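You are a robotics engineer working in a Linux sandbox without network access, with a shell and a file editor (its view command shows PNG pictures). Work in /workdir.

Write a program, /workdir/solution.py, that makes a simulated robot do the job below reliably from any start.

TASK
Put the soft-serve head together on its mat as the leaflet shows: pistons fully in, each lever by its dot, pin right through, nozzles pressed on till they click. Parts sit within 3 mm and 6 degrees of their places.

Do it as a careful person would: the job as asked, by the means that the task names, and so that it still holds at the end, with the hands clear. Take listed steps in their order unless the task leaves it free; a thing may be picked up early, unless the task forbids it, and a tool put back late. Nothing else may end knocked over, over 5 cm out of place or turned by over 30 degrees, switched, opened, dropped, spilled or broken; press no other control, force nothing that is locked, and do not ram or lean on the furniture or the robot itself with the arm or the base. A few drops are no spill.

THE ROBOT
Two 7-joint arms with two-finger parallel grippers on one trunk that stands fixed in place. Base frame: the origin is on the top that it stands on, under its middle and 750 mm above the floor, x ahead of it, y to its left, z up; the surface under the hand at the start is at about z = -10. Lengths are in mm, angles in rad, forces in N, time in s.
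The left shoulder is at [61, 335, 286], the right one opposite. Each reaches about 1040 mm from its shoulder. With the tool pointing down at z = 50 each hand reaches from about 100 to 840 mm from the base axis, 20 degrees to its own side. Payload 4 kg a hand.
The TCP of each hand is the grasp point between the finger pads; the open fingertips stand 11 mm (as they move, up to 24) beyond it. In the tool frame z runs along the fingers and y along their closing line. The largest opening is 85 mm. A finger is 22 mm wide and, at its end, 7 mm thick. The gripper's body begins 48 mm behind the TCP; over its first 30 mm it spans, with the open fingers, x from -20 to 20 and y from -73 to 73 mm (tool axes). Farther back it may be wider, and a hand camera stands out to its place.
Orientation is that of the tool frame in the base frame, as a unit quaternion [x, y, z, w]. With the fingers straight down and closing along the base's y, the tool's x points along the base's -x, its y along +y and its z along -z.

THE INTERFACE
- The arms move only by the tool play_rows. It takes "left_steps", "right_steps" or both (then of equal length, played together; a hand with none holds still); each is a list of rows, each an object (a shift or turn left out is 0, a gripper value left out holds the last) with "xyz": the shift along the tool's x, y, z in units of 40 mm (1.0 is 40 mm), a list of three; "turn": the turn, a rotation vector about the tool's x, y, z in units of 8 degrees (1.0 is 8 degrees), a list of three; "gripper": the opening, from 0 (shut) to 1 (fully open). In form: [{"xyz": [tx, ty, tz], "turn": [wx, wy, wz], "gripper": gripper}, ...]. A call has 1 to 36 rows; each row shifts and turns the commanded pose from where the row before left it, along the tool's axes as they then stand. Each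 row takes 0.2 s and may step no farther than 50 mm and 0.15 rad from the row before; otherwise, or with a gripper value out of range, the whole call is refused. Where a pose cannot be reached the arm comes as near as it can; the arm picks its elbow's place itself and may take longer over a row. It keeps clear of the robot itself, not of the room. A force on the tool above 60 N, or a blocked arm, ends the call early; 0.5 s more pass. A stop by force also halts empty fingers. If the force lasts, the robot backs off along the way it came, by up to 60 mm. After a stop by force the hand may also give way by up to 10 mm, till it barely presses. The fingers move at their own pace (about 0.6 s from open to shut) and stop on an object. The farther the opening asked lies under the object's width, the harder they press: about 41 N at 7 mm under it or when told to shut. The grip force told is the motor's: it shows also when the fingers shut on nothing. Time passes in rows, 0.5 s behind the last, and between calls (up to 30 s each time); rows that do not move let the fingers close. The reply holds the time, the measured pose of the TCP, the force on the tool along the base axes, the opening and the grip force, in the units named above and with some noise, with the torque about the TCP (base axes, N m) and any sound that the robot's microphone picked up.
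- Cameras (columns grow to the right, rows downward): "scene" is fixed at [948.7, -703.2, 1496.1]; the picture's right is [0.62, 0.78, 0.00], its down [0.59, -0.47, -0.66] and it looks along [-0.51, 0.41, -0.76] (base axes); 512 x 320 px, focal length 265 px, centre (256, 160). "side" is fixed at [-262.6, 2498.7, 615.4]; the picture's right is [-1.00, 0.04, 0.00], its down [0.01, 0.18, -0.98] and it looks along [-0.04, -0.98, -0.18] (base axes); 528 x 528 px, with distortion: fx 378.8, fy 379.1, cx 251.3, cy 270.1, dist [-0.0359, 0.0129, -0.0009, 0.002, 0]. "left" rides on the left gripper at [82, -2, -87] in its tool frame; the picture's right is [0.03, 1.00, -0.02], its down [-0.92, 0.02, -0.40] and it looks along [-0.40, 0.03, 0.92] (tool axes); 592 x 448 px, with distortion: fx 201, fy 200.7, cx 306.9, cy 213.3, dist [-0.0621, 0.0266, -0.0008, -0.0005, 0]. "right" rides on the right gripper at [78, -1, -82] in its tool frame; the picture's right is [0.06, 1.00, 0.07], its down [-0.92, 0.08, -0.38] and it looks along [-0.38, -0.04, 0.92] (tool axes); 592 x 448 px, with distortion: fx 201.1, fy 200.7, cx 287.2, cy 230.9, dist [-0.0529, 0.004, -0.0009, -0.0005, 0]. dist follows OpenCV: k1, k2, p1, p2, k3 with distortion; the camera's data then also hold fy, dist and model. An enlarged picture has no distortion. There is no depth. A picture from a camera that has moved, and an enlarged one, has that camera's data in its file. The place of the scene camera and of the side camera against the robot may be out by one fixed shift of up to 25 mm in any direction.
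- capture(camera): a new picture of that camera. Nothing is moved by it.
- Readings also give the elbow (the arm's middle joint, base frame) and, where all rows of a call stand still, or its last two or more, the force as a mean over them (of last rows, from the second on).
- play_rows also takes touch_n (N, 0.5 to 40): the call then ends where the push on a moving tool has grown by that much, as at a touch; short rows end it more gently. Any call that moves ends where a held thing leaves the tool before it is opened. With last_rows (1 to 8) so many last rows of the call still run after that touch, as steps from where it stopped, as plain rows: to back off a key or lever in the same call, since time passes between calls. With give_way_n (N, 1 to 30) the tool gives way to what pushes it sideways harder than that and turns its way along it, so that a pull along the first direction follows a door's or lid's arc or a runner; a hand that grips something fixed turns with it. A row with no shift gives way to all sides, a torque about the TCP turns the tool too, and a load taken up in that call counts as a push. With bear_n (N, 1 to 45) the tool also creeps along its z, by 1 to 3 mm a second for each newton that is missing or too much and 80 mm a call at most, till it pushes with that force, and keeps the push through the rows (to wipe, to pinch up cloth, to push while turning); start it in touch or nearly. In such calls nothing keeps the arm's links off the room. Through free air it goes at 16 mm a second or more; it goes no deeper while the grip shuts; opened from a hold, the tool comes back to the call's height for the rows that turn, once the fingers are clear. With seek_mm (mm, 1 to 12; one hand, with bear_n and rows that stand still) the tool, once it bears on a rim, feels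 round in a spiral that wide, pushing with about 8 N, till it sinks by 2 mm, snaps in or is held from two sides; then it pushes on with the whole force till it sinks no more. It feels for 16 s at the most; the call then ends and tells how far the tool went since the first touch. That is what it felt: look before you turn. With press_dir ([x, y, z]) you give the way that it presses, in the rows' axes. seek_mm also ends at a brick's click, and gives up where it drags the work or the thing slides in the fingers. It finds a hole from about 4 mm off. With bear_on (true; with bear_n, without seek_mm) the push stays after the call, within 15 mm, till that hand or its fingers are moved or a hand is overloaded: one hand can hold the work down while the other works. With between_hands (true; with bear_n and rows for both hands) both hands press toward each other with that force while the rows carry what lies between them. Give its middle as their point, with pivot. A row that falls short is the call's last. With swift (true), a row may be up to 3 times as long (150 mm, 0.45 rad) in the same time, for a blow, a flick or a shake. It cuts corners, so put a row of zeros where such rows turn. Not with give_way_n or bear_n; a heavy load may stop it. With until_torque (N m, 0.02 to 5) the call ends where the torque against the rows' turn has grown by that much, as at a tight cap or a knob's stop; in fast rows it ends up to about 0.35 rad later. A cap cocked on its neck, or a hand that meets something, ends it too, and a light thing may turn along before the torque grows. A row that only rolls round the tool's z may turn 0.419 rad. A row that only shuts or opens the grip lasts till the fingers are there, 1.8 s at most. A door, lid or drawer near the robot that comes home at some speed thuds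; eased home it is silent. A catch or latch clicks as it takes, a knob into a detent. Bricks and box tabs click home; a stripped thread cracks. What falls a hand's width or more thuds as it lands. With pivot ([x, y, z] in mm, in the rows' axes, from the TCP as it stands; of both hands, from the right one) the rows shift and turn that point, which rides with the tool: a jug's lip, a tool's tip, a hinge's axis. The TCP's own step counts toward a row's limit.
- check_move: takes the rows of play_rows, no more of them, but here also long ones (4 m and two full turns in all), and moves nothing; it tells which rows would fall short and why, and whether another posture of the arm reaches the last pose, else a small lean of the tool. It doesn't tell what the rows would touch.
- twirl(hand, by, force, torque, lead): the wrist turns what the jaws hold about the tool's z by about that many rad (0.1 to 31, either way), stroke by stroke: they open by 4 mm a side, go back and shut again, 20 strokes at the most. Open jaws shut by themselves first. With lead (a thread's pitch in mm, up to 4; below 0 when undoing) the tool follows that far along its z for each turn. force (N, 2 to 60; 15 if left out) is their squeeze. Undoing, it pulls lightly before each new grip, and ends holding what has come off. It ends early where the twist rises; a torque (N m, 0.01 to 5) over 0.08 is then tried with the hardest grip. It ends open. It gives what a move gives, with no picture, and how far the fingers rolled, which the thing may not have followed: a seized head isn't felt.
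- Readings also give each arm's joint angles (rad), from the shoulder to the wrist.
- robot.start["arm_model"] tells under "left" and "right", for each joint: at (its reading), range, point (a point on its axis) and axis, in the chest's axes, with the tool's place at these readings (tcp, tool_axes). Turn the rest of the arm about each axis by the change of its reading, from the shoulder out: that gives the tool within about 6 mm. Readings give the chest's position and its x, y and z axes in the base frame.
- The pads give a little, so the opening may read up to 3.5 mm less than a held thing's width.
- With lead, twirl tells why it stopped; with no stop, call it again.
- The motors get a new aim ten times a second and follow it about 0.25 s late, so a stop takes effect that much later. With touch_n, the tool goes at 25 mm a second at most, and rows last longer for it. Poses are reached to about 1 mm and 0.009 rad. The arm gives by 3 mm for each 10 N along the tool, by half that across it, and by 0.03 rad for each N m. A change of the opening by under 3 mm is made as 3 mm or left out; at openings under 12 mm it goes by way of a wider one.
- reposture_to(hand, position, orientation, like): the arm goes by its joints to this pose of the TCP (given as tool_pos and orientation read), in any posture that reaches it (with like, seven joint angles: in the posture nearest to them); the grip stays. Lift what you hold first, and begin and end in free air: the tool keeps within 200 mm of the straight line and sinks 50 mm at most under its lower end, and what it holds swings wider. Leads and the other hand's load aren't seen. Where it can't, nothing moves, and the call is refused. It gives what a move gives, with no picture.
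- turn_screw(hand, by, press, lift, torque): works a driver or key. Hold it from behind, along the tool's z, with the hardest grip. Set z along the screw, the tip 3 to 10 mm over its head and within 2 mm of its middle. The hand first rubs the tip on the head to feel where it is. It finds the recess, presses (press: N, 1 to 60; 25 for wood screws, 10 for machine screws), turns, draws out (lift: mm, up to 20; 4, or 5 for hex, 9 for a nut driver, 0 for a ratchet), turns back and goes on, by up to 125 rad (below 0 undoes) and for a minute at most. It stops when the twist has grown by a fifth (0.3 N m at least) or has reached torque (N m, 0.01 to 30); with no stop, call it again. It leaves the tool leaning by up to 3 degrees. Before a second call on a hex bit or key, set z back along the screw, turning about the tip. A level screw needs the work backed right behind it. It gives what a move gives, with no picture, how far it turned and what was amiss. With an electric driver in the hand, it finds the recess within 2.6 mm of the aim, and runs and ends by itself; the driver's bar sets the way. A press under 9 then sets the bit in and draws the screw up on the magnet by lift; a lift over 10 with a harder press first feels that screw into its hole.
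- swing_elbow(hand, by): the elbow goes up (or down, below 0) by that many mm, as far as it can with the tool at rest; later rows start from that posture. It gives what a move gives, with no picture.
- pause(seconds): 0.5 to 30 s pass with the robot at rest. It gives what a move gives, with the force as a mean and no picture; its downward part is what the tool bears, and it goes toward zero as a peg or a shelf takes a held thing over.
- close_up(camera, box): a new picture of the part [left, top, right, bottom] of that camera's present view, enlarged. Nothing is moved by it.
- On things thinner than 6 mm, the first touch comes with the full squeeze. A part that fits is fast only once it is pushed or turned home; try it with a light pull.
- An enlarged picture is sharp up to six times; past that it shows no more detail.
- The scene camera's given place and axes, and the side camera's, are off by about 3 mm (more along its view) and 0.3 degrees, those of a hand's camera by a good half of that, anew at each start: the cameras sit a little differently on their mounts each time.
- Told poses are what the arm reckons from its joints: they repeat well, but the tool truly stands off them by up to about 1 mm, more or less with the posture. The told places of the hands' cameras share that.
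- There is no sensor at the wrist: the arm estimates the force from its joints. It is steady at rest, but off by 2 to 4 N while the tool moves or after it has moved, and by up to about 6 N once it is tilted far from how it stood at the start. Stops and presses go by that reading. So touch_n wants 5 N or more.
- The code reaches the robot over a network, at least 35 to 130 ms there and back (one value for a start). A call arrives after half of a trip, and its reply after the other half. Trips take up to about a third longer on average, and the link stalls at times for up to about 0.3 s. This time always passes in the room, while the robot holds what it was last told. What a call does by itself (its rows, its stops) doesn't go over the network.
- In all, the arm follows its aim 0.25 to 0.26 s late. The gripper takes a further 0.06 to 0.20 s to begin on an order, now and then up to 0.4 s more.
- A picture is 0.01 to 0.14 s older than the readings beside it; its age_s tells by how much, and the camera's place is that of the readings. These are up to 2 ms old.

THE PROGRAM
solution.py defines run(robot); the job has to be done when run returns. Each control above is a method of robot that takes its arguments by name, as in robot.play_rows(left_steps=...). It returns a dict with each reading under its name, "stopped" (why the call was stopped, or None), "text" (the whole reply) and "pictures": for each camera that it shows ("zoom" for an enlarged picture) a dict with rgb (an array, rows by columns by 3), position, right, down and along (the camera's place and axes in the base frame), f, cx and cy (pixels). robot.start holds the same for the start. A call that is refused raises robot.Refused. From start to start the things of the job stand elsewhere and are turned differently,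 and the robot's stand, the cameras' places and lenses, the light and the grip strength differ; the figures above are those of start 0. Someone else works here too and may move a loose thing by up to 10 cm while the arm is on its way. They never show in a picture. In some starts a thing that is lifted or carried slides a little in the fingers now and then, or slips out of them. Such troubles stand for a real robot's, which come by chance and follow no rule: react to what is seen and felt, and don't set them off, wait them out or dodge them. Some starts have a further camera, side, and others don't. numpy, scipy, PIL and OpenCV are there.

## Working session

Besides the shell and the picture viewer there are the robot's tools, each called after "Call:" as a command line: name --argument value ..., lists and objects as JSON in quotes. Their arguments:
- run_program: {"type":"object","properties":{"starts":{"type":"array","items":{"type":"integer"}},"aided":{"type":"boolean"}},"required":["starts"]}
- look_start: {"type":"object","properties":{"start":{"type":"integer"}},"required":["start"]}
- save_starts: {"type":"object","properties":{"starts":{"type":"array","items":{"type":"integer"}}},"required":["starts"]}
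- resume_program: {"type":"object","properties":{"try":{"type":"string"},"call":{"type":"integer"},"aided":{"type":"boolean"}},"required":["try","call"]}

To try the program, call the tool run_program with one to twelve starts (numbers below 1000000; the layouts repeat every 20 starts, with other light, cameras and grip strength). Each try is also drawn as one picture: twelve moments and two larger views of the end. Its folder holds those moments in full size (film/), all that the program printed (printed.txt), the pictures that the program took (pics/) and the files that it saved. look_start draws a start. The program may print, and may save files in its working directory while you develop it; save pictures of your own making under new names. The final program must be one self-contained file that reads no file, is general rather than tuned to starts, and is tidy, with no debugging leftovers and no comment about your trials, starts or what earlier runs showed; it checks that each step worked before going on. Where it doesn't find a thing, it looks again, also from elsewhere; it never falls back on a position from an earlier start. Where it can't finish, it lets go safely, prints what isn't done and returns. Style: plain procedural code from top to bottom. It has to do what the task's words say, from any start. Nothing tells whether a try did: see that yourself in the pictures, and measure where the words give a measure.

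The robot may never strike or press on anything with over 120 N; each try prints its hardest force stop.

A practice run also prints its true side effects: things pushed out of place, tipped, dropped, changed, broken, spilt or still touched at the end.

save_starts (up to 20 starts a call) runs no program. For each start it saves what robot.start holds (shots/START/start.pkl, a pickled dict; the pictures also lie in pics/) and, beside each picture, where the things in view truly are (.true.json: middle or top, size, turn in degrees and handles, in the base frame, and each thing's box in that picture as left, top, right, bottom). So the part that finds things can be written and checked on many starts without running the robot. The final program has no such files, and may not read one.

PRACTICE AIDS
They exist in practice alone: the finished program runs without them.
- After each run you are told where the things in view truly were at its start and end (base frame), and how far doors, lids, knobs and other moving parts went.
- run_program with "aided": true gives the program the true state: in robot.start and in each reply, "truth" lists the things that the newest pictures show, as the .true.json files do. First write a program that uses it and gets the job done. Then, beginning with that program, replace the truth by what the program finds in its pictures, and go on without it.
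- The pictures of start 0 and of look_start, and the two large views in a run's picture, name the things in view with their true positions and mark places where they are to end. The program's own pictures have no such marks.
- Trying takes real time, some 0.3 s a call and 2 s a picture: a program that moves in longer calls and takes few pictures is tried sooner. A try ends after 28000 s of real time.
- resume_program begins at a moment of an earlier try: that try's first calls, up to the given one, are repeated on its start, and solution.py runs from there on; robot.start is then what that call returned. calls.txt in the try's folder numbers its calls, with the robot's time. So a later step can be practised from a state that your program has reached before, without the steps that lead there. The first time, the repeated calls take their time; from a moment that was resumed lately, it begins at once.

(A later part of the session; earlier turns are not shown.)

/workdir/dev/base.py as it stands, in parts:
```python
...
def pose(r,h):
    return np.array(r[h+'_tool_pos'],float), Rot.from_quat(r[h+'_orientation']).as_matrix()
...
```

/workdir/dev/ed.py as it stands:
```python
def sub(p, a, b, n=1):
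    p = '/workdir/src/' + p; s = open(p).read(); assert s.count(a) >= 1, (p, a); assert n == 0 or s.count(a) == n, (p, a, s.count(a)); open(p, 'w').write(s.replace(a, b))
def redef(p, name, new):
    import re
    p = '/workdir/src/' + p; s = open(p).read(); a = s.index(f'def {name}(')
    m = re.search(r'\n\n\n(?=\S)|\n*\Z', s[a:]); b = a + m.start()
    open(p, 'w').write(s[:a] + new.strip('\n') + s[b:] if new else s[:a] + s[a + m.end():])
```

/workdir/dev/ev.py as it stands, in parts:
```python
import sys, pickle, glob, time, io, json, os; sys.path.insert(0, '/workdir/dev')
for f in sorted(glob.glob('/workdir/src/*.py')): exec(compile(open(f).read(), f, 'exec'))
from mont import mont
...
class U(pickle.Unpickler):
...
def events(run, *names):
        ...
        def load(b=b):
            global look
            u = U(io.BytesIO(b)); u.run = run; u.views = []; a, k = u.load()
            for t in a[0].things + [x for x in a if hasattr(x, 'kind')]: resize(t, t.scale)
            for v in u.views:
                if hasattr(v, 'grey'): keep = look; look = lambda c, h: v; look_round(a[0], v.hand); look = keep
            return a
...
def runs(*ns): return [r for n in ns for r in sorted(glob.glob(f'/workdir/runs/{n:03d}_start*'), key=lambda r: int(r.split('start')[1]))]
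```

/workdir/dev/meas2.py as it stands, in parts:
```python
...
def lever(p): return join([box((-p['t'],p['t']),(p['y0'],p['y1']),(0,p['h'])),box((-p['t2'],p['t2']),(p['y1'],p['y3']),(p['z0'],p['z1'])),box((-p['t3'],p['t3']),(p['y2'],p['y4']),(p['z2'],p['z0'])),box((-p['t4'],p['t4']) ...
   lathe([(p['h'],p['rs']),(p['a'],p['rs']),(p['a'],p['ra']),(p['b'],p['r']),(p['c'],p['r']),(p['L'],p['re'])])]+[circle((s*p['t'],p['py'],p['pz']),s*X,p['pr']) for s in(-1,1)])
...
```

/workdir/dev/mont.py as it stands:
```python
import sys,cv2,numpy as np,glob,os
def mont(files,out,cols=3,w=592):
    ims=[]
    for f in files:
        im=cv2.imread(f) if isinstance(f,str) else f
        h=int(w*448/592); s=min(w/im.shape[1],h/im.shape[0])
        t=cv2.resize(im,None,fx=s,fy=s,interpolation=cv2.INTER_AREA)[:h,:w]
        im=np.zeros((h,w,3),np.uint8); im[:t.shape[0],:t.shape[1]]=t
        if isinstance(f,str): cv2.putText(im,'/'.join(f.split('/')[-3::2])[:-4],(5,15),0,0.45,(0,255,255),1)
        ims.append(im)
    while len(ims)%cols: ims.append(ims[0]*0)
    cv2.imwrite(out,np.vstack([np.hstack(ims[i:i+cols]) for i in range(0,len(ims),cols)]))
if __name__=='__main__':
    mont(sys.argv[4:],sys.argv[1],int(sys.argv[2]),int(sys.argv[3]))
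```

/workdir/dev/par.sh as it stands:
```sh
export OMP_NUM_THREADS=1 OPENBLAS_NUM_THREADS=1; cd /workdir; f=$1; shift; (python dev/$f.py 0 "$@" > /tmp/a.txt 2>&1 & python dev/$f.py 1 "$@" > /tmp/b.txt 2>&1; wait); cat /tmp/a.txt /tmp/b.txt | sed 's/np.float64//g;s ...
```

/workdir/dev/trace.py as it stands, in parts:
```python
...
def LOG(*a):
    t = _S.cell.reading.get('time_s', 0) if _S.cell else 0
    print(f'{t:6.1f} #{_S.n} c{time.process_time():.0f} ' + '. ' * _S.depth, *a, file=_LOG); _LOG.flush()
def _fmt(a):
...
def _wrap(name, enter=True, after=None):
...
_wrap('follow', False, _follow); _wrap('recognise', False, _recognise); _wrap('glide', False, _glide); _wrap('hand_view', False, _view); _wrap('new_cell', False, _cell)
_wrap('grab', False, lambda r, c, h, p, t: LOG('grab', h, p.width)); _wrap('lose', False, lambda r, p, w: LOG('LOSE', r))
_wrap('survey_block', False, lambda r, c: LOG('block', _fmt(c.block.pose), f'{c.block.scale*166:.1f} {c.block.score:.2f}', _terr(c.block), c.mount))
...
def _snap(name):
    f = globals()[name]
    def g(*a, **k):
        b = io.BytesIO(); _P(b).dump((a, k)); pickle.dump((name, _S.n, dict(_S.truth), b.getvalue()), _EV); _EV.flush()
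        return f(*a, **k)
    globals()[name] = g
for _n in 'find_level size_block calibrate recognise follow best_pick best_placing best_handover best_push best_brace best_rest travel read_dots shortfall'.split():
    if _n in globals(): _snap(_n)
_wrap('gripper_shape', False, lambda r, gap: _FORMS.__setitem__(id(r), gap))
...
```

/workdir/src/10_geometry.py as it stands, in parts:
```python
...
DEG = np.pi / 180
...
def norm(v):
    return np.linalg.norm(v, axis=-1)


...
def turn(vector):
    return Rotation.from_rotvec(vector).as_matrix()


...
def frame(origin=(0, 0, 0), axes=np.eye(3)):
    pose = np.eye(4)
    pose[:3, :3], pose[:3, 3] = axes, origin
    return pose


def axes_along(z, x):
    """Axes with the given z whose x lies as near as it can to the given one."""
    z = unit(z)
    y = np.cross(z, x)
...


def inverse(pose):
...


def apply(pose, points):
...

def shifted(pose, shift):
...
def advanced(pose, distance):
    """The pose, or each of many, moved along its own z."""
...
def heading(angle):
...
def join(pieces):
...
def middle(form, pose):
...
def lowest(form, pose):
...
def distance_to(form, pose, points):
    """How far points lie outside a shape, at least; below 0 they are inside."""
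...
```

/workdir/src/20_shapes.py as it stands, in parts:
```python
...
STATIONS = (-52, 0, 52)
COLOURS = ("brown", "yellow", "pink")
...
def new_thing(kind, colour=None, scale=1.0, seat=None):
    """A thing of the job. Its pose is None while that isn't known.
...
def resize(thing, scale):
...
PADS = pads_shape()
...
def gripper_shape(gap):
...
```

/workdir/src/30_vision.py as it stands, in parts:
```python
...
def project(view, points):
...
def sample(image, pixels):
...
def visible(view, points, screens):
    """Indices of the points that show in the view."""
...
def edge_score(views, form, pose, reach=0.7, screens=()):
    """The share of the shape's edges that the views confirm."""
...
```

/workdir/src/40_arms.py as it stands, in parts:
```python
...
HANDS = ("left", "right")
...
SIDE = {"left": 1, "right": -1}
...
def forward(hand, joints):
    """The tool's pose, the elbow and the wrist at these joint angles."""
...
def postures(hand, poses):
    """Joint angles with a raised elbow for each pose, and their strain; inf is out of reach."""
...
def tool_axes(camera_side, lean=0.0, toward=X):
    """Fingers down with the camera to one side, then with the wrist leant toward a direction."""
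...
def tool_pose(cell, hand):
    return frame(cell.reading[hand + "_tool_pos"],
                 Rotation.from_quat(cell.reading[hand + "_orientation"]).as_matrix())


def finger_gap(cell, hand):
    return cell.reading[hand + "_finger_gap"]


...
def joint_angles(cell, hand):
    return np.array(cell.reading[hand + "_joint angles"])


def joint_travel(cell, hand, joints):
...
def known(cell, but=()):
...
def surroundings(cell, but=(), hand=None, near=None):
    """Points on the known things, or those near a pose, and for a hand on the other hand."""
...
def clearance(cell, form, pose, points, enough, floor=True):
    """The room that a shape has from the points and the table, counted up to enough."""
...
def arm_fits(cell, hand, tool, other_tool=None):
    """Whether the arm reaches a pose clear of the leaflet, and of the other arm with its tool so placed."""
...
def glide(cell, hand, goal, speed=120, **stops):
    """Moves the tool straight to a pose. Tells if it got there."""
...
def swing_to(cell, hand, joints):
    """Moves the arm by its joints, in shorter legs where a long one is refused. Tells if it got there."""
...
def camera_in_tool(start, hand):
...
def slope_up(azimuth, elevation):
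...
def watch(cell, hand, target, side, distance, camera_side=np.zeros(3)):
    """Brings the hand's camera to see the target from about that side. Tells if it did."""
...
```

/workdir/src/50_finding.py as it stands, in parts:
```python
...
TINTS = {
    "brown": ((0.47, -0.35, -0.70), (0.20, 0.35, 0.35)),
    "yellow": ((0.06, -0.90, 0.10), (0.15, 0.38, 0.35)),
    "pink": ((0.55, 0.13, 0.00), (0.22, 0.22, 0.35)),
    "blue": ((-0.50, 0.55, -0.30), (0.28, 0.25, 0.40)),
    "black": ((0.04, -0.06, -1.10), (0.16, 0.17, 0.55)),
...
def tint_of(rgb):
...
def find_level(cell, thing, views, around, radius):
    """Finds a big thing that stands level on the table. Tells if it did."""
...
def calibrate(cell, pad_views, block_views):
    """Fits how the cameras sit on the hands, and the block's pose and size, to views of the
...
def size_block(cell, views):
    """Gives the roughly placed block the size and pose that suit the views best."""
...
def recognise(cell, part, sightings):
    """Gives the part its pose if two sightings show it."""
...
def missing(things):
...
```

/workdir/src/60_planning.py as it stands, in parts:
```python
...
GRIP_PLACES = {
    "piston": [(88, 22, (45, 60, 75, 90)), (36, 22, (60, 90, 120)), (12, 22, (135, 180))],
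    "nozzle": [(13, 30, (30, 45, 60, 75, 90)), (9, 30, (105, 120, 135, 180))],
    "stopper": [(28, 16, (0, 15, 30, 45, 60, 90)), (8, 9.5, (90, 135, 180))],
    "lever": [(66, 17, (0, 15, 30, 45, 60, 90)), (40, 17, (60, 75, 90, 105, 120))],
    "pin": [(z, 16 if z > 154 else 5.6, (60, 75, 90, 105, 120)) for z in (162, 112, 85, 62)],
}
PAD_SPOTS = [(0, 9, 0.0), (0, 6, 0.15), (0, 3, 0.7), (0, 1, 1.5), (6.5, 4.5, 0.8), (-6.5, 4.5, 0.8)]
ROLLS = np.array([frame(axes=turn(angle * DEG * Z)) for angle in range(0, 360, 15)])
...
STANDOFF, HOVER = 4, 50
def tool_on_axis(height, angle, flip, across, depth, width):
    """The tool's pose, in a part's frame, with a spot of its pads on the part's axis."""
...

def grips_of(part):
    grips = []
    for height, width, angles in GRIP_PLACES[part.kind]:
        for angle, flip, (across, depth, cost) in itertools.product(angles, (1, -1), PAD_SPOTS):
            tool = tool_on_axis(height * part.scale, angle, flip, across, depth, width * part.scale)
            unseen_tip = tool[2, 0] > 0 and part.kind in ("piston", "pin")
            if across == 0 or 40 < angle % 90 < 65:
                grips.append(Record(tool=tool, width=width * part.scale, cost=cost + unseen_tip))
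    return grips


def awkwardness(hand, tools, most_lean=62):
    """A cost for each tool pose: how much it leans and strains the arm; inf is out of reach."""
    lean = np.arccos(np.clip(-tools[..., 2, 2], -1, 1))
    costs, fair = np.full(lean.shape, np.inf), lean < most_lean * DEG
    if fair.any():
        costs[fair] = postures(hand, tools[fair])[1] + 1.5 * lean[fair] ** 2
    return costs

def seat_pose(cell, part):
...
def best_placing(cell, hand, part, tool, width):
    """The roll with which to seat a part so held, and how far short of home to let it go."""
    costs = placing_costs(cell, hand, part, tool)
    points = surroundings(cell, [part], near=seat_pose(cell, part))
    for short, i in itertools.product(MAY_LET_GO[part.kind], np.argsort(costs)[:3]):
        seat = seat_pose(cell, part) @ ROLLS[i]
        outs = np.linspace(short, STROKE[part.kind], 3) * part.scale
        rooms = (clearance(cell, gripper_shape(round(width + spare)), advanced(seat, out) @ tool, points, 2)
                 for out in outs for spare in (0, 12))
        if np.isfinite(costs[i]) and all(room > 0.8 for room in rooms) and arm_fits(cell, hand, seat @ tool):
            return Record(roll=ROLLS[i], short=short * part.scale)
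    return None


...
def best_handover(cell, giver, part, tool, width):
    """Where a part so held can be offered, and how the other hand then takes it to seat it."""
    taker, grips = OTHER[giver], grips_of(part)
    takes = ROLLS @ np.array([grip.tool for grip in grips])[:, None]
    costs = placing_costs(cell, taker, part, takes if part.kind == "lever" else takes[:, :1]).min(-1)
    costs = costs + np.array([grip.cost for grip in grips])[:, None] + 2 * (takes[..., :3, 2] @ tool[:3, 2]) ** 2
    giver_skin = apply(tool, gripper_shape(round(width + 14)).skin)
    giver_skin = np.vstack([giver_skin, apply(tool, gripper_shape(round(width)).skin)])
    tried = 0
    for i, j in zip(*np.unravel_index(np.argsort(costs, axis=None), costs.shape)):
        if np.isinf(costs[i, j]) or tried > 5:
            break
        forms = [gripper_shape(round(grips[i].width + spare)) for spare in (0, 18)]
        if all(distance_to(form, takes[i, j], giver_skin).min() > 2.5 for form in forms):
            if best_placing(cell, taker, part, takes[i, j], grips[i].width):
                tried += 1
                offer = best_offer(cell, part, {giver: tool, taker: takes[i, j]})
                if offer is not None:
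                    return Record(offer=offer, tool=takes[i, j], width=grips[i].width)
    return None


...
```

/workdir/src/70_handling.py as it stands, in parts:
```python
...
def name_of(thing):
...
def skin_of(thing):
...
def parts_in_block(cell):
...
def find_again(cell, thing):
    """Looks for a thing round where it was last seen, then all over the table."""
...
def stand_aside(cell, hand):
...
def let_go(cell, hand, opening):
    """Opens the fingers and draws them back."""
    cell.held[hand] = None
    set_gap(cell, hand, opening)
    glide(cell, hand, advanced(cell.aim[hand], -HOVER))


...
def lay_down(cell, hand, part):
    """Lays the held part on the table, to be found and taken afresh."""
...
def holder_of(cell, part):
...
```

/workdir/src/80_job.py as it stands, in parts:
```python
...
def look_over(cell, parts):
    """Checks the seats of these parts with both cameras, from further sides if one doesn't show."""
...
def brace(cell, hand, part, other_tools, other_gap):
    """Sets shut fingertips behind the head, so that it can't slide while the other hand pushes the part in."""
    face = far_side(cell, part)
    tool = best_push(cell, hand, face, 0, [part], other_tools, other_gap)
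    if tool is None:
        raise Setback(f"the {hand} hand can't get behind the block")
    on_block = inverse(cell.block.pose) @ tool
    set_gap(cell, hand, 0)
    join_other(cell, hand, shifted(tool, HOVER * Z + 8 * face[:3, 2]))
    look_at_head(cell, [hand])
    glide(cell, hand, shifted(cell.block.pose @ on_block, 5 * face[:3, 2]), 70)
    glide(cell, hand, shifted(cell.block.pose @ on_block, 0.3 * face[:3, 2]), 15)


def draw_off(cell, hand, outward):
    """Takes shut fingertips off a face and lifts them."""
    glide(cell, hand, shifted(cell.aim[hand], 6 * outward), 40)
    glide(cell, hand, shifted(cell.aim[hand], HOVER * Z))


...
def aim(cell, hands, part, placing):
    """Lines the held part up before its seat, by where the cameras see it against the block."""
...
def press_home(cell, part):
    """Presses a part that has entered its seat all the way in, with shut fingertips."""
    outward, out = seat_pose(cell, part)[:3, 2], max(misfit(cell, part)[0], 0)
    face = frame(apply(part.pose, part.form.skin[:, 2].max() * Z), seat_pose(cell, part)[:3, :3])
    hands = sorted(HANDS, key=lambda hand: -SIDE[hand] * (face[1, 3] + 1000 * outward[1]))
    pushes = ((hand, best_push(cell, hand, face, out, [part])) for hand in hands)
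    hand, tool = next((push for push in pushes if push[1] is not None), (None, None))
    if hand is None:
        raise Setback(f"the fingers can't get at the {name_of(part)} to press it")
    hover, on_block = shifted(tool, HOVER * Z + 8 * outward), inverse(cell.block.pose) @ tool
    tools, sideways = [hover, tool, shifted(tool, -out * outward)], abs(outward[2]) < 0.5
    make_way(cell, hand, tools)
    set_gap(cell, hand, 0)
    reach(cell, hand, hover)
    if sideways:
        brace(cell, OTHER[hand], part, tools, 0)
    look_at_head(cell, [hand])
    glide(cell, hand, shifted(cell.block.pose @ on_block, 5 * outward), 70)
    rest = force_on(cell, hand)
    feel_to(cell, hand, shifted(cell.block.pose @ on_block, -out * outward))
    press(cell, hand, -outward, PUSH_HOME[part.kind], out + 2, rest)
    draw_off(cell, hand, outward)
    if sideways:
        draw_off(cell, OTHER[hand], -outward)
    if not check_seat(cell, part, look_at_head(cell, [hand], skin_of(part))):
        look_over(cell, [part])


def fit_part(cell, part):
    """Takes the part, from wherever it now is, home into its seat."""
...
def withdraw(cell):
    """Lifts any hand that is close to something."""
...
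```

```bash
cd /workdir && sed -i 's/lambda r, c, h, p, t: LOG/lambda r, c, h, p: LOG/' dev/trace.py && cat > dev/mkcells.py <<'EOF'
exec(open('/workdir/dev/ev.py').read())
os.makedirs('dev/cells',exist_ok=True)
for r in runs(*map(int,sys.argv[2:]))[int(sys.argv[1])::2]:
    es=events(r,'best_pick')
    if es: cell=es[0].load()[0]
    else:
        es=events(r,'recognise')
        if not es: continue
        cell,p,ss=es[-1].load(); recognise(cell,p,ss)
    if missing(cell.things): print(r,'missing'); continue
    pickle.dump(dict(things=[(t.kind,t.colour,t.scale,t.pose) for t in cell.things],table=cell.table,camera=cell.camera,reading=cell.reading),open('dev/cells/'+r.split('start')[1],'wb'))
EOF
cat > dev/mock.py <<'EOF'
import sys, glob, os
os.makedirs('/tmp/m' + sys.argv[1], exist_ok=True); os.chdir('/tmp/m' + sys.argv[1])
for f in sorted(glob.glob('/workdir/src/*.py')): exec(compile(open(f).read(), f, 'exec'))
look_at = lambda c, h, *a: Record(n=0, pose=np.eye(4))
def follow(cell, t, views, guesses, hold): t.score = .7; return t.pose is not None
fit_pose = lambda v, f, p, *a, **k: p
_press = press
def press(cell, hand, way, *a):
    cell.clicks += 1
    if not cell.held[hand]:
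        p = min(parts_in_block(cell), key=lambda p: p.home); p.pose = seat_pose(cell, p); p.in_block = p.seat
def search(cell, things, *a):
    for t in things: t.pose = getattr(t, 'was', None)
_lose = lose
def lose(t, why): t.was = t.pose; return _lose(t, why)
look_round = lambda c, h: Record(rgb=np.full((9, 9, 3), 140, np.uint8), free=np.ones((9, 9), np.float32), grey=np.float32([0, 0, 4.97]), lens=np.array([[0, 0, 4], [0, 0, 4], [0, 0, 1.]]), pose=np.eye(4))
exec(compile(open('/workdir/dev/trace.py').read().replace("if _n in globals(): _snap(_n)", "pass"), 'trace', 'exec'))
_draw = lambda *a: None
class Fake:
    class Refused(Exception): pass
    def __init__(s, rd): s.rd = s.start = dict(rd, text='', stopped=None, time_s=0)
    def put(s, h, T, q):
        s.rd = dict(s.rd); s.rd.update({h + '_tool_pos': T[:3, 3], h + '_orientation': Rotation.from_matrix(T[:3, :3]).as_quat(), h + '_joint angles': q, h + '_elbow': forward(h, q)[1]}); return s.rd
    def reposture_to(s, hand, position, orientation, like):
        s.rd['time_s'] += 0.6 + 2.4 * np.abs(np.array(like) - s.rd[hand + '_joint angles']).max(); return s.put(hand, forward(hand, np.array(like))[0], np.array(like))
    def play_rows(s, **k):
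        for h in HANDS:
            if h + '_steps' in k:
                T = tool_pose(Record(reading=s.rd), h); s.rd['time_s'] += .6
                for r in k[h + '_steps']:
                    assert norm(r.get('xyz', [0])) <= 1.25; s.rd['time_s'] += .2
                    T = T @ frame(40 * np.array(r.get('xyz', (0, 0, 0))), turn(8 * DEG * np.array(r.get('turn', (0, 0, 0)))))
                    if 'gripper' in r: s.rd[h + '_finger_gap'] = max(85 * r['gripper'], W[0])
                q, st = postures(h, [T])
                if np.isinf(st[0]): LOG('OUT OF REACH', h, q)
                s.put(h, T, q[0])
        return s.rd
W = [0]; _close = close_on
def close_on(cell, hand, part, tool, width): W[0] = width; r = _close(cell, hand, part, tool, width); W[0] = 0; return r
COUNT = collections.Counter()
for n in 'hand_over lay_down press_home'.split(): _wrap(n, False, lambda r, c, *a, n=n: COUNT.update([n[0] + ':' + a[-1].kind[:3]]))
files = sorted(glob.glob('/workdir/dev/cells/*'), key=lambda f: int(os.path.basename(f)))
files = ['/workdir/dev/cells/' + x for x in sys.argv[2:]] or files
for f in files[int(sys.argv[1])::2]:
    d = pickle.load(open(f, 'rb')); camera_in_tool = lambda s, h: d['camera'][h]; _LOG = open('/tmp/mock' + os.path.basename(f), 'w'); COUNT.clear(); t0 = time.process_time()
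    cell = new_cell(Fake(d['reading'])); cell.table = d['table']; cell.parts = list_parts(d['things'][0][2], COLOURS); cell.things += cell.parts + [new_thing(t[0]) for t in d['things'][14:]]
    for t, (k, c, s, p) in zip(cell.things, d['things']): resize(t, s); t.pose = p
    said = []; _print = print; print = said.append
    assemble(cell)
    print = _print
    print(os.path.basename(f), sum(p.home for p in cell.parts), f"{cell.reading['time_s']:.0f}s #{_S.n} cpu{time.process_time()-t0:.0f}", dict(COUNT), dict(collections.Counter(map(str, said))), flush=True); _S.n = 0
EOF
cat > src/85_survey.py <<'EOF'
# ---------------------------------------------------------------- the job

def new_cell(robot):
    """All that is known of the robot and the things before it."""
    block, leaflet = new_thing("block"), new_thing("leaflet")
    cell = Record(robot=robot, reading=robot.start, table=-7.0, block=block, leaflet=leaflet,
                  things=[block, leaflet], parts=[], held=dict.fromkeys(HANDS), clicks=0,
                  mount={hand: np.zeros(6) for hand in HANDS},
                  camera={hand: camera_in_tool(robot.start, hand) for hand in HANDS})
    cell.aim = {hand: tool_pose(cell, hand) for hand in HANDS}
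    return cell


def rise_to_overview(cell):
    for hand in HANDS:
        tool = tool_pose(cell, hand)
        glide(cell, hand, shifted(tool, max(0, 335 - tool[2, 3]) * Z), 200)
        glide(cell, hand, frame((490, 330 * SIDE[hand], 350), tool[:3, :3]), 200)
    for hand in HANDS:
        axes = tool_axes(heading(70 * DEG * SIDE[hand]), 32 * DEG, heading(100 * DEG * SIDE[hand]))
        swing_to(cell, hand, postures(hand, [frame((560, 250 * SIDE[hand], 330), axes)])[0][0])


def read_dots(cell, views):
    """The colours of the dots on the block, along its x."""
    block = cell.block
    dots = apply(block.pose, block.scale * np.array([(x, -12, 48.2) for x in STATIONS]))
    seen = np.array([tint_of(sample(view.rgb, project(view, dots[None])))[0] for view in views
                     if len(visible(view, dots, [(block.form, block.pose)])) == 3]).reshape(-1, 3, 3)
    return min(itertools.permutations(COLOURS),
               key=lambda order: ((seen - [TINTS[colour][0] for colour in order]) ** 2).sum())


def list_parts(scale, colours):
    """The parts in the leaflet's order, each with its seat."""
    def part(kind, colour, origin, axis):
        return new_thing(kind, colour, scale, frame(scale * np.array(origin), axes_along(axis, X)))

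    levers = [part("lever", colour, (x, 24, 48), Z) for x, colour in zip(STATIONS, colours)]
    return ([part("piston", "white", (x, -30, 24), Y) for x in STATIONS]
            + [part("nozzle", "black", (x, -36, 24), -Y) for x in STATIONS]
            + [part("stopper", "blue", (x, -15, 28.7), Z) for x in (-26, 26)]
            + sorted(levers, key=lambda lever: COLOURS.index(lever.colour))
            + [part("pin", "steel", (-79, 28, 59), X)])


def survey_block(cell):
    """Finds the block and the leaflet, and from the block the job's size and the table's height."""
    block, pad_views = cell.block, []
    for hand in HANDS:
        pad_views.append(look_at(cell, hand, apply(tool_pose(cell, hand), PADS.skin), 6))
        pad_views[-1].screens = []
    calibrate(cell, pad_views, [])
    wides = [look_round(cell, hand) for hand in HANDS]
    if not find_level(cell, block, wides, block.last_seen, 300):
        find_again(cell, block)
    find_level(cell, cell.leaflet, wides, block.pose[:3, 3] - 180 * X, 260)
    views = [look_at(cell, hand, skin_of(block), 30) for hand in HANDS]
    for azimuth, elevation, distance, camera_side in ((115, 56, 250, 70), (60, 64, 220, -15)):
        for hand in HANDS:
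            if watch(cell, hand, middle(block.form, block.pose), slope_up(azimuth * SIDE[hand], elevation),
                     distance, 2 * heading(camera_side * DEG * SIDE[hand])):
                views.append(look_at(cell, hand, skin_of(block), 25))
    size_block(cell, views)
    calibrate(cell, pad_views, views)
    block.score = edge_score(views, block.form, block.pose)
    if block.score < 0.5:
        raise lose(block, "can't be made out")
    cell.table = block.pose[2, 3] - 6
    cell.parts = list_parts(block.scale, read_dots(cell, views))
    cell.things += cell.parts


def survey_parts(cell):
    """Finds the two drying boards and the parts on and about them."""
    for name, side, kinds in (("piston board", 1, ("piston", "pin")),
                              ("lever board", -1, ("nozzle", "stopper", "lever"))):
        board, place = new_thing(name, scale=cell.block.scale), apply(cell.block.pose, (30, 290 * side, 0))
        parts = [part for part in cell.parts if part.kind in kinds]
        for part in parts:
            part.last_seen = place
        cell.things.append(board)
        search(cell, [board] + parts, place)


def assemble(cell):
    """Fits the parts in their order, and looks the head over before the levers, before the pin and at the end."""
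    attempts = collections.Counter()
    while part := next((part for part in cell.parts if not part.home), None):
        attempts[id(part)] += 1
        if attempts[id(part)] > 4:
            return
        try:
            if holder_of(cell, part) and attempts[id(part)] % 2:
                lay_down(cell, holder_of(cell, part), part)
            fit_part(cell, part)
            if part.home and any(part is cell.parts[i] for i in (7, 10, 11)):
                look_over(cell, parts_in_block(cell))
        except Setback as setback:
            print(setback)
            withdraw(cell)


def run(robot):
    cell = new_cell(robot)
    rise_to_overview(cell)
    survey_block(cell)
    survey_parts(cell)
    assemble(cell)
    for hand in HANDS:
        stand_aside(cell, hand)
    undone = [name_of(part) for part in cell.parts if not part.home]
    print("Not done: " + ", ".join(undone) if undone else "The head is put together.")
EOF
echo 'run = _main(run)' >> dev/trace.py
bash dev/par.sh mkcells 14 15; ls dev/cells; timeout 500 bash dev/par.sh mock
```

```text
/workdir/runs/014_start57 missing
1
24
25
28
32
33
36
38
39
9
Traceback (most recent call last):
  File "/workdir/dev/mock.py", line 49, in <module>
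    assemble(cell)
    ~~~~~~~~^^^^^^
  File "/workdir/src/85_survey.py", line 96, in assemble
    fit_part(cell, part)
    ~~~~~~~~^^^^^^^^^^^^
  File "trace", line 24, in g
    def reposture_to(s, hand, position, orientation, like):
                  ^^^^^^^^^^^^^^^^^^^^^^^^^^^^^^^^^^^^^^^^^
  File "trace", line 9, in LOG
    cell.clicks += 1
TypeError: list.append() takes no keyword arguments
Traceback (most recent call last):
  File "/workdir/dev/mock.py", line 49, in <module>
    assemble(cell)
    ~~~~~~~~^^^^^^
  File "/workdir/src/85_survey.py", line 96, in assemble
    fit_part(cell, part)
    ~~~~~~~~^^^^^^^^^^^^
  File "trace", line 24, in g
    def reposture_to(s, hand, position, orientation, like):
                  ^^^^^^^^^^^^^^^^^^^^^^^^^^^^^^^^^^^^^^^^^
  File "trace", line 9, in LOG
    cell.clicks += 1
TypeError: list.append() takes no keyword arguments
```

```bash
cd /workdir && sed -i 's/print = said.append/print = lambda *a, **k: _print(*a, **k) if k else said.append(a[0])/' dev/mock.py && timeout 560 bash dev/par.sh mock 2>&1 | tail -30
```

```text
1 11 536s #292 cpu21 {'p:sto': 1, 'h:lev': 2} {'the right hand finds no free way': 6, 'there is no free spot for the yellow lever': 1}
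24 8 307s #177 cpu16 {'p:sto': 1} {"the brown lever lies where the fingers can't get at it": 4}
28 2 109s #60 cpu3 {} {"the right hand can't get behind the block": 3, 'there is no free spot for the piston': 1}
33 0 27s #17 cpu2 {} {"the right hand can't get behind the block": 3, 'there is no free spot for the piston': 1}
38 1 69s #35 cpu3 {} {"the piston can't be seated or passed on as it is held": 3, 'there is no free spot for the piston': 1}
9 8 326s #186 cpu15 {'p:sto': 1, 'h:sto': 1} {"the brown lever lies where the fingers can't get at it": 4}
25 0 24s #13 cpu2 {} {"the right hand can't get behind the block": 3, 'there is no free spot for the piston': 1}
32 10 365s #233 cpu39 {'p:sto': 2, 'h:lev': 2} {"the pink lever lies where the fingers can't get at it": 4}
36 11 532s #294 cpu26 {'h:noz': 1, 'p:sto': 2, 'h:lev': 2} {"the fingers can't get at the pin to press it": 4}
39 10 409s #234 cpu23 {'p:sto': 1, 'h:lev': 1} {"the pink lever can't be seated or passed on as it is held": 3, 'there is no free spot for the pink lever': 1}
```

```bash
cd /workdir && sed -i 's/\[0, 0, 1.\]\]), pose=np.eye(4))/[0, 0, 1.]]), pose=frame(-1000 * Z))/' dev/mock.py && sed -i 's/^files = sorted/if os.environ.get("HOOK"): exec(open("\/workdir\/dev\/" + os.environ["HOOK"] + ".py").read())\nfiles = sorted/' dev/mock.py && cat > dev/h1.py <<'EOF'
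_bp=best_push
def best_push(cell, hand, face, stroke=0, but=(), other_tools=(), other_gap=0):
    r=_bp(cell,hand,face,stroke,but,other_tools,other_gap)
    if r is None:
        B=inverse(cell.block.pose)
        _print('face',_fmt(B@face),'other',[_fmt(B@t) for t in other_tools[1:2]])
        touches = [tool_on_axis(0, angle, flip, -11 * flip, 0, 0) for angle in (25, 40, 55, 70, 82) for flip in (1, -1)]
        tools = (face @ ROLLS[:, None] @ np.array(touches)).reshape(-1, 4, 4)
        way = [frame(-share * stroke * face[:3, 2]) for share in (0, 0.5, 1)]
        costs = np.max([awkwardness(hand, move @ tools) for move in way + [frame(HOVER * Z)]], 0)
        points = surroundings(cell, but, near=face)
        others = np.reshape([apply(pose, gripper_shape(round(other_gap)).skin) for pose in other_tools], (-1, 3))
        _print(hand,np.isfinite(costs).sum(),face[:3,3])
        for tool in tools[np.argsort(costs)[:min(5,np.isfinite(costs).sum())]]:
            poses = [move @ shifted(tool, 2 * face[:3, 2]) for move in way + [frame(HOVER * Z)]]
            _print(_fmt(B@tool),np.array([min(clearance(cell, gripper_shape(0), pose, points, 2) for pose in poses),min(clearance(cell, gripper_shape(0), pose, others, 22, floor=False) for pose in poses)]),all(arm_fits(cell, hand, pose, other) for pose in poses for other in [None, *other_tools]))
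        if other_tools or hand=='right': sys.exit()
    return r
EOF
HOOK=h1 bash dev/par.sh mock 25 36
```

```text
face <[-52. -48.  24.] z[-0. -1.  0.] x[0. 0. 1.]> other ['<[-52.   58.   39.3] z[ 0. -0. -1.] x[ 0. -1.  0.]>']
right 48 [520.73 -89.26  27.86]
<[-52.  -62.3  46.5] z[-0.    0.14 -0.99] x[0.   0.99 0.14]> [  1.97 -17.35] True
<[-52.  -62.3  46.5] z[-0.    0.14 -0.99] x[-0.   -0.99 -0.14]> [ 1.97 -9.27] True
<[-46.2 -62.3  45.7] z[-0.26  0.14 -0.96] x[-0.04 -0.99 -0.13]> [  1.97 -10.3 ] True
<[-46.2 -62.3  45.7] z[-0.26  0.14 -0.96] x[0.04 0.99 0.13]> [  1.97 -17.01] True
<[-52.  -66.7  43. ] z[-0.    0.34 -0.94] x[-0.   -0.94 -0.34]> [1.87 0.45] True
face <[197.4  27.5  57.9] z[1. 0. 0.] x[0. 1. 0.]> other []
left 0 [791.82 166.21  55.39]
face <[197.4  27.5  57.9] z[1. 0. 0.] x[0. 1. 0.]> other []
right 0 [791.82 166.21  55.39]
```

```bash
cd /workdir && python - <<'EOF'
exec(open('/workdir/dev/ed.py').read())
f='60_planning.py'
redef(f,'best_push','''
def off_face(tool, outward):
    """Where a hand waits before its fingertips touch a face."""
    return advanced(shifted(tool, 6 * outward), -HOVER)


def best_push(cell, hand, face, stroke=0, but=(), other_tools=(), other_gap=0):
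    """The pose at which shut fingertips touch a face, to back it or to push it a stroke along its -z.

    The other hand is to be at its given poses meanwhile.
    """
    touches, outward = [tool_on_axis(0, 0, 1, 0, 0, 0)], face[:3, 2]
    for angle, flip in itertools.product((25, 40, 55, 70, 82, 90, 105, 120), (1, -1)):
        overhang = 7 * np.tan(max(angle - 90, 0) * DEG)
        touches.append(tool_on_axis(overhang, angle, flip, -11 * flip, 5 * (angle >= 90), 0))
    tools = (face @ ROLLS[:, None] @ np.array(touches)).reshape(-1, 4, 4)
    way = [frame((2 - share * stroke) * outward) for share in (0, 0.5, 1)]
    costs = np.max([awkwardness(hand, poses) for poses in (advanced(tools, -HOVER), tools, way[-1] @ tools)], 0)
    costs += 0.1 * joint_travel(cell, hand, postures(hand, tools)[0]) + 5 * np.maximum(tools[:, :3, 2] @ outward + 0.1, 0)
    points = surroundings(cell, but, near=face)
    others = np.reshape([apply(pose, gripper_shape(round(other_gap)).skin) for pose in other_tools], (-1, 3))
    for tool in tools[np.argsort(costs)[:np.isfinite(costs).sum()]]:
        poses = [off_face(tool, outward)] + [move @ tool for move in way]
        if (all(clearance(cell, gripper_shape(0), pose, points, 6) > room for pose, room in zip(poses, (5, 1, 1, 1)))
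                and all(clearance(cell, gripper_shape(0), pose, others, 16, floor=False) >= 16 for pose in poses)
                and all(arm_fits(cell, hand, pose, other) for pose in poses for other in [None, *other_tools])):
            return tool
    return None
''')
sub(f,'np.argsort(costs)[:3]):','np.argsort(costs)[:np.isfinite(costs).sum()]):')
sub(f,'if np.isfinite(costs[i]) and all(room','if all(room')
f='80_job.py'
sub(f,'shifted(tool, HOVER * Z + 8 * face[:3, 2])','off_face(tool, face[:3, 2])')
sub(f,'shifted(tool, HOVER * Z + 8 * outward)','off_face(tool, outward)')
sub(f,'''    glide(cell, hand, shifted(cell.aim[hand], HOVER * Z))
''','''    glide(cell, hand, advanced(cell.aim[hand], -HOVER))
''')
EOF
cat > dev/h2.py <<'EOF'
_bp=best_pick
def best_pick(cell, part):
    r=_bp(cell,part)
    if r is None:
        _print(name_of(part),_fmt(part.pose),'low',lowest(part.form,part.pose)-cell.table,'board',_fmt(inverse(cell.things[-1].pose)@part.pose))
        why=collections.Counter()
        for g in grips_of(part):
            for R in ROLLS:
                tool=R@g.tool; pose=part.pose@tool
                if pose[2,2]>-.5: continue
                floor=max(cell.table, lowest(part.form, part.pose)); opened, closed = gripper_shape(round(g.width + 7)), gripper_shape(round(g.width)); w=[]
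                if min(lowest(closed, pose), lowest(opened, pose)) < floor + 1: w.append('floor')
                if distance_to(opened, tool, part.form.skin).min() < 1.5: w.append('selfo')
                if (distance_to(closed, tool, part.form.skin) < -1.5).any(): w.append('selfc')
                for thing in known(cell, [part]):
                    wanted = {"lever board": 0.7, "piston board": 0.7, "leaflet": 12, "block": 2}.get(thing.kind, -3)
                    if any(clearance(cell, form, pose, skin_of(thing), wanted + 1, floor=False) < wanted for form in (opened, closed)): w.append(name_of(thing))
                if not any(arm_fits(cell,h,pose) for h in HANDS): w.append('arm')
                why[' '.join(w)]+=1
        _print(sorted(why.items(),key=lambda x:len(x[0]))[:6]); sys.exit()
    return r
EOF
HOOK=h2 bash dev/par.sh mock 24 9;  HOOK=h2 bash dev/par.sh mock 32
```

```text
brown lever <[ 511.6 -222.1   10. ] z[0.7  0.71 0.01] x[ 0.07 -0.06 -1.  ]> low 9.959612249882742 board <[-89.7 -89.1  18.9] z[0.49 0.87 0.01] x[ 0.08 -0.04 -1.  ]>
[('lever board', 2), ('floor lever board', 52), ('floor lever board arm', 6), ('pink lever lever board', 38), ('floor selfo lever board', 6), ('floor selfo lever board arm', 2)]
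brown lever <[ 557.8 -403.1   13.4] z[-0.37 -0.93 -0.01] x[-0.09  0.04 -1.  ]> low 10.646729772821992 board <[-42.2 -26.7  19.9] z[-0.53 -0.85 -0.01] x[-0.08  0.06 -1.  ]>
[('lever board', 32), ('floor lever board', 390), ('floor lever board arm', 92), ('floor selfo lever board', 26), ('floor selfo lever board arm', 4), ('floor selfo selfc lever board', 8)]
pink lever <[ 581.3 -439.6   13.3] z[-1.   -0.07  0.01] x[-0.02  0.09 -1.  ]> low 10.75520825224742 board <[ -0.1 -43.3  19.9] z[-0.99 -0.16  0.01] x[-0.02  0.09 -1.  ]>
[('floor', 2), ('lever board', 46), ('floor lever board', 446), ('floor lever board arm', 61), ('floor selfo lever board', 18), ('floor leaflet lever board arm', 3)]
```

```bash
cd /workdir && f() { for n in $(grep "recognise $2" runs/$1/log.txt | tail -1 | grep -o '\[[0-9]*, [0-9]*\]' | tr -d '[],'); do printf "runs/$1/o%04d.jpg " $n; done; }; python dev/mont.py v/a.png 3 400 $(f 014_start24 brown; f 015_start9 brown; f 014_start32 pink)
```

```text
(no output)
```

View /workdir/v/a.png

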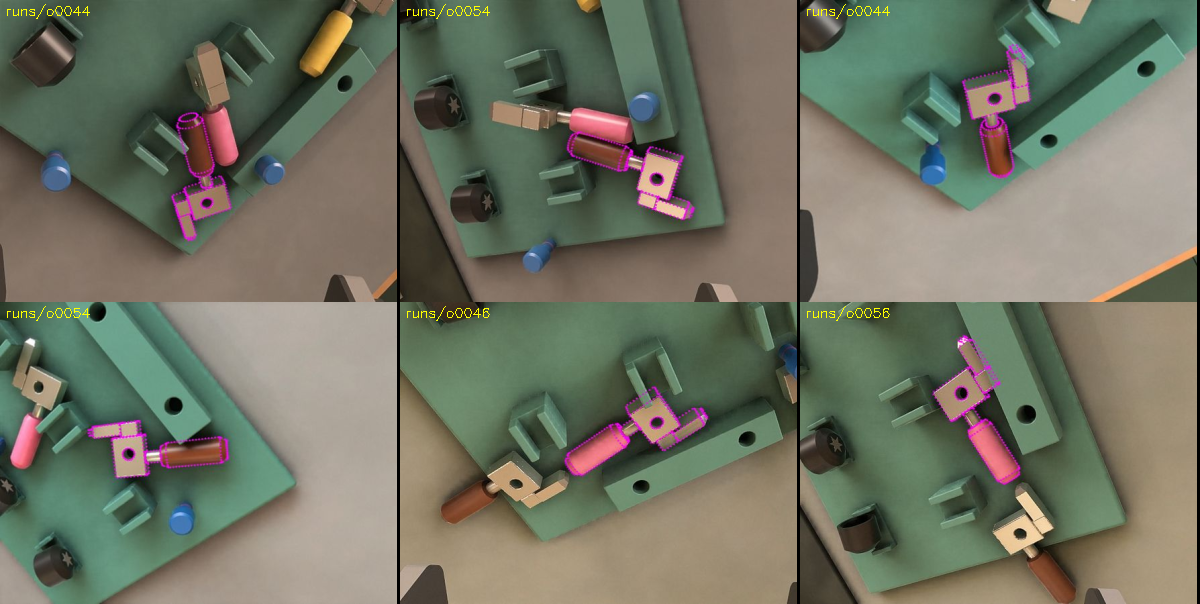

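```bash
cd /workdir && python - <<'EOF'
exec(open('/workdir/dev/ed.py').read())
f='60_planning.py'
sub(f,'''    "lever": [(66, 17, (0, 15, 30, 45, 60, 90)), (40, 17, (60, 75, 90, 105, 120))],''',
'''    "lever": [(66, 17, (0, 15, 30, 45, 60, 90)), (53, 17, (60, 90, 120)), (40, 17, (60, 75, 90, 105, 120))],''')
sub(f,'''PAD_SPOTS = [(0, 9, 0.0), (0, 6, 0.15), (0, 3, 0.7), (0, 1, 1.5), (6.5, 4.5, 0.8), (-6.5, 4.5, 0.8)]''',
'''# The flats of a lever's hub and toe: their middle, the line along which the fingers close, the width and a cost.
LEVER_FLATS = [((0, 7, 13), Y, 37.7, 0.3), ((0, 3, 11), X, 11.6, 0.3), ((0, 22, -7), Y, 8, 2), ((0, 22, -4), X, 11.6, 1)]
# Spots on the pads: how far off their middle line, how far from the fingertip, and a cost.
PAD_SPOTS = [(0, 9, 0.0), (0, 6, 0.15), (0, 3, 0.7), (0, 1, 1.5), (7, 4.5, 0.8), (-7, 4.5, 0.8)]''')
redef(f,'grips_of','''
def grips_of(part):
    """The ways to grip a part. Each has a tool pose, in the part's frame, for every side to come from."""
    grips = []
    for height, width, angles in GRIP_PLACES[part.kind]:
        for angle, flip, (across, depth, cost) in itertools.product(angles, (1, -1), PAD_SPOTS):
            tool = tool_on_axis(height * part.scale, angle, flip, across, depth, width * part.scale)
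            unseen_tip = tool[2, 0] > 0 and part.kind in ("piston", "pin")
            at_the_edge = across != 0 and not 40 < angle % 90 < 65
            if part.kind == "lever" or not at_the_edge:
                grips.append(Record(tools=ROLLS @ tool, width=width * part.scale, cost=cost + unseen_tip + at_the_edge))
    for centre, line, width, extra in LEVER_FLATS if part.kind == "lever" else ():
        rolls = np.array([frame(part.scale * np.array(centre), turn(a * DEG * line)) for a in range(0, 360, 15)])
        for flip, (across, depth, cost) in itertools.product((1, -1), PAD_SPOTS):
            tool = frame(axes=axes_along(Z, np.cross(line, Z))) @ tool_on_axis(0, 0, flip, across, depth, width * part.scale)
            grips.append(Record(tools=rolls @ tool, width=width * part.scale, cost=cost + extra))
    return grips
''')
sub(f,'ROLLS @ np.array([grip.tool for grip in grips])[:, None]','np.array([grip.tools for grip in grips])',2)
EOF
timeout 570 bash dev/par.sh mock 2>&1 | tail -30
```

```text
                 ^^^^^^^^^
  File "/workdir/src/80_job.py", line 193, in fit_part
    look_over(cell, [part])
    ~~~~~~~~~^^^^^^^^^^^^^^
  File "trace", line 26, in g
    def play_rows(s, **k):
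                 ^^^^^^^^^
  File "/workdir/src/80_job.py", line 42, in look_over
    parts = [part for part in parts if not check_seat(cell, part, views)]
                                           ~~~~~~~~~~^^^^^^^^^^^^^^^^^^^
  File "/workdir/src/80_job.py", line 26, in check_seat
    if not (follow(cell, part, views, guesses, CLOSE) and has_entered(cell, part)):
            ~~~~~~^^^^^^^^^^^^^^^^^^^^^^^^^^^^^^^^^^^
  File "trace", line 28, in g
    if h + '_steps' in k:
          ^^^^^^^^^^^^^^^
  File "trace", line 50, in _follow
    assemble(cell)
    
  File "/workdir/src/10_geometry.py", line 173, in middle
    return apply(pose, (form.skin.min(0) + form.skin.max(0)) / 2)
  File "/workdir/src/10_geometry.py", line 62, in apply
    return np.as(points, float) @ pose[:3, :3].T + pose[:3, 3]
                                       ~~~~^^^^^^^^
TypeError: 'NoneType' object is not subscriptable
9 8 320s #185 cpu25 {'p:sto': 1, 'h:sto': 1} {"the brown lever lies where the fingers can't get at it": 4}
25 12 526s #305 cpu26 {'p:sto': 2, 'h:lev': 3, 'p:pin': 1} {}
32 10 361s #233 cpu32 {'p:sto': 2, 'h:lev': 2} {"the pink lever lies where the fingers can't get at it": 4}
36 12 535s #309 cpu29 {'h:noz': 1, 'p:sto': 2, 'h:lev': 2, 'p:pin': 1} {}
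39 12 528s #293 cpu19 {'p:sto': 1, 'h:lev': 2, 'p:pin': 1} {}
```

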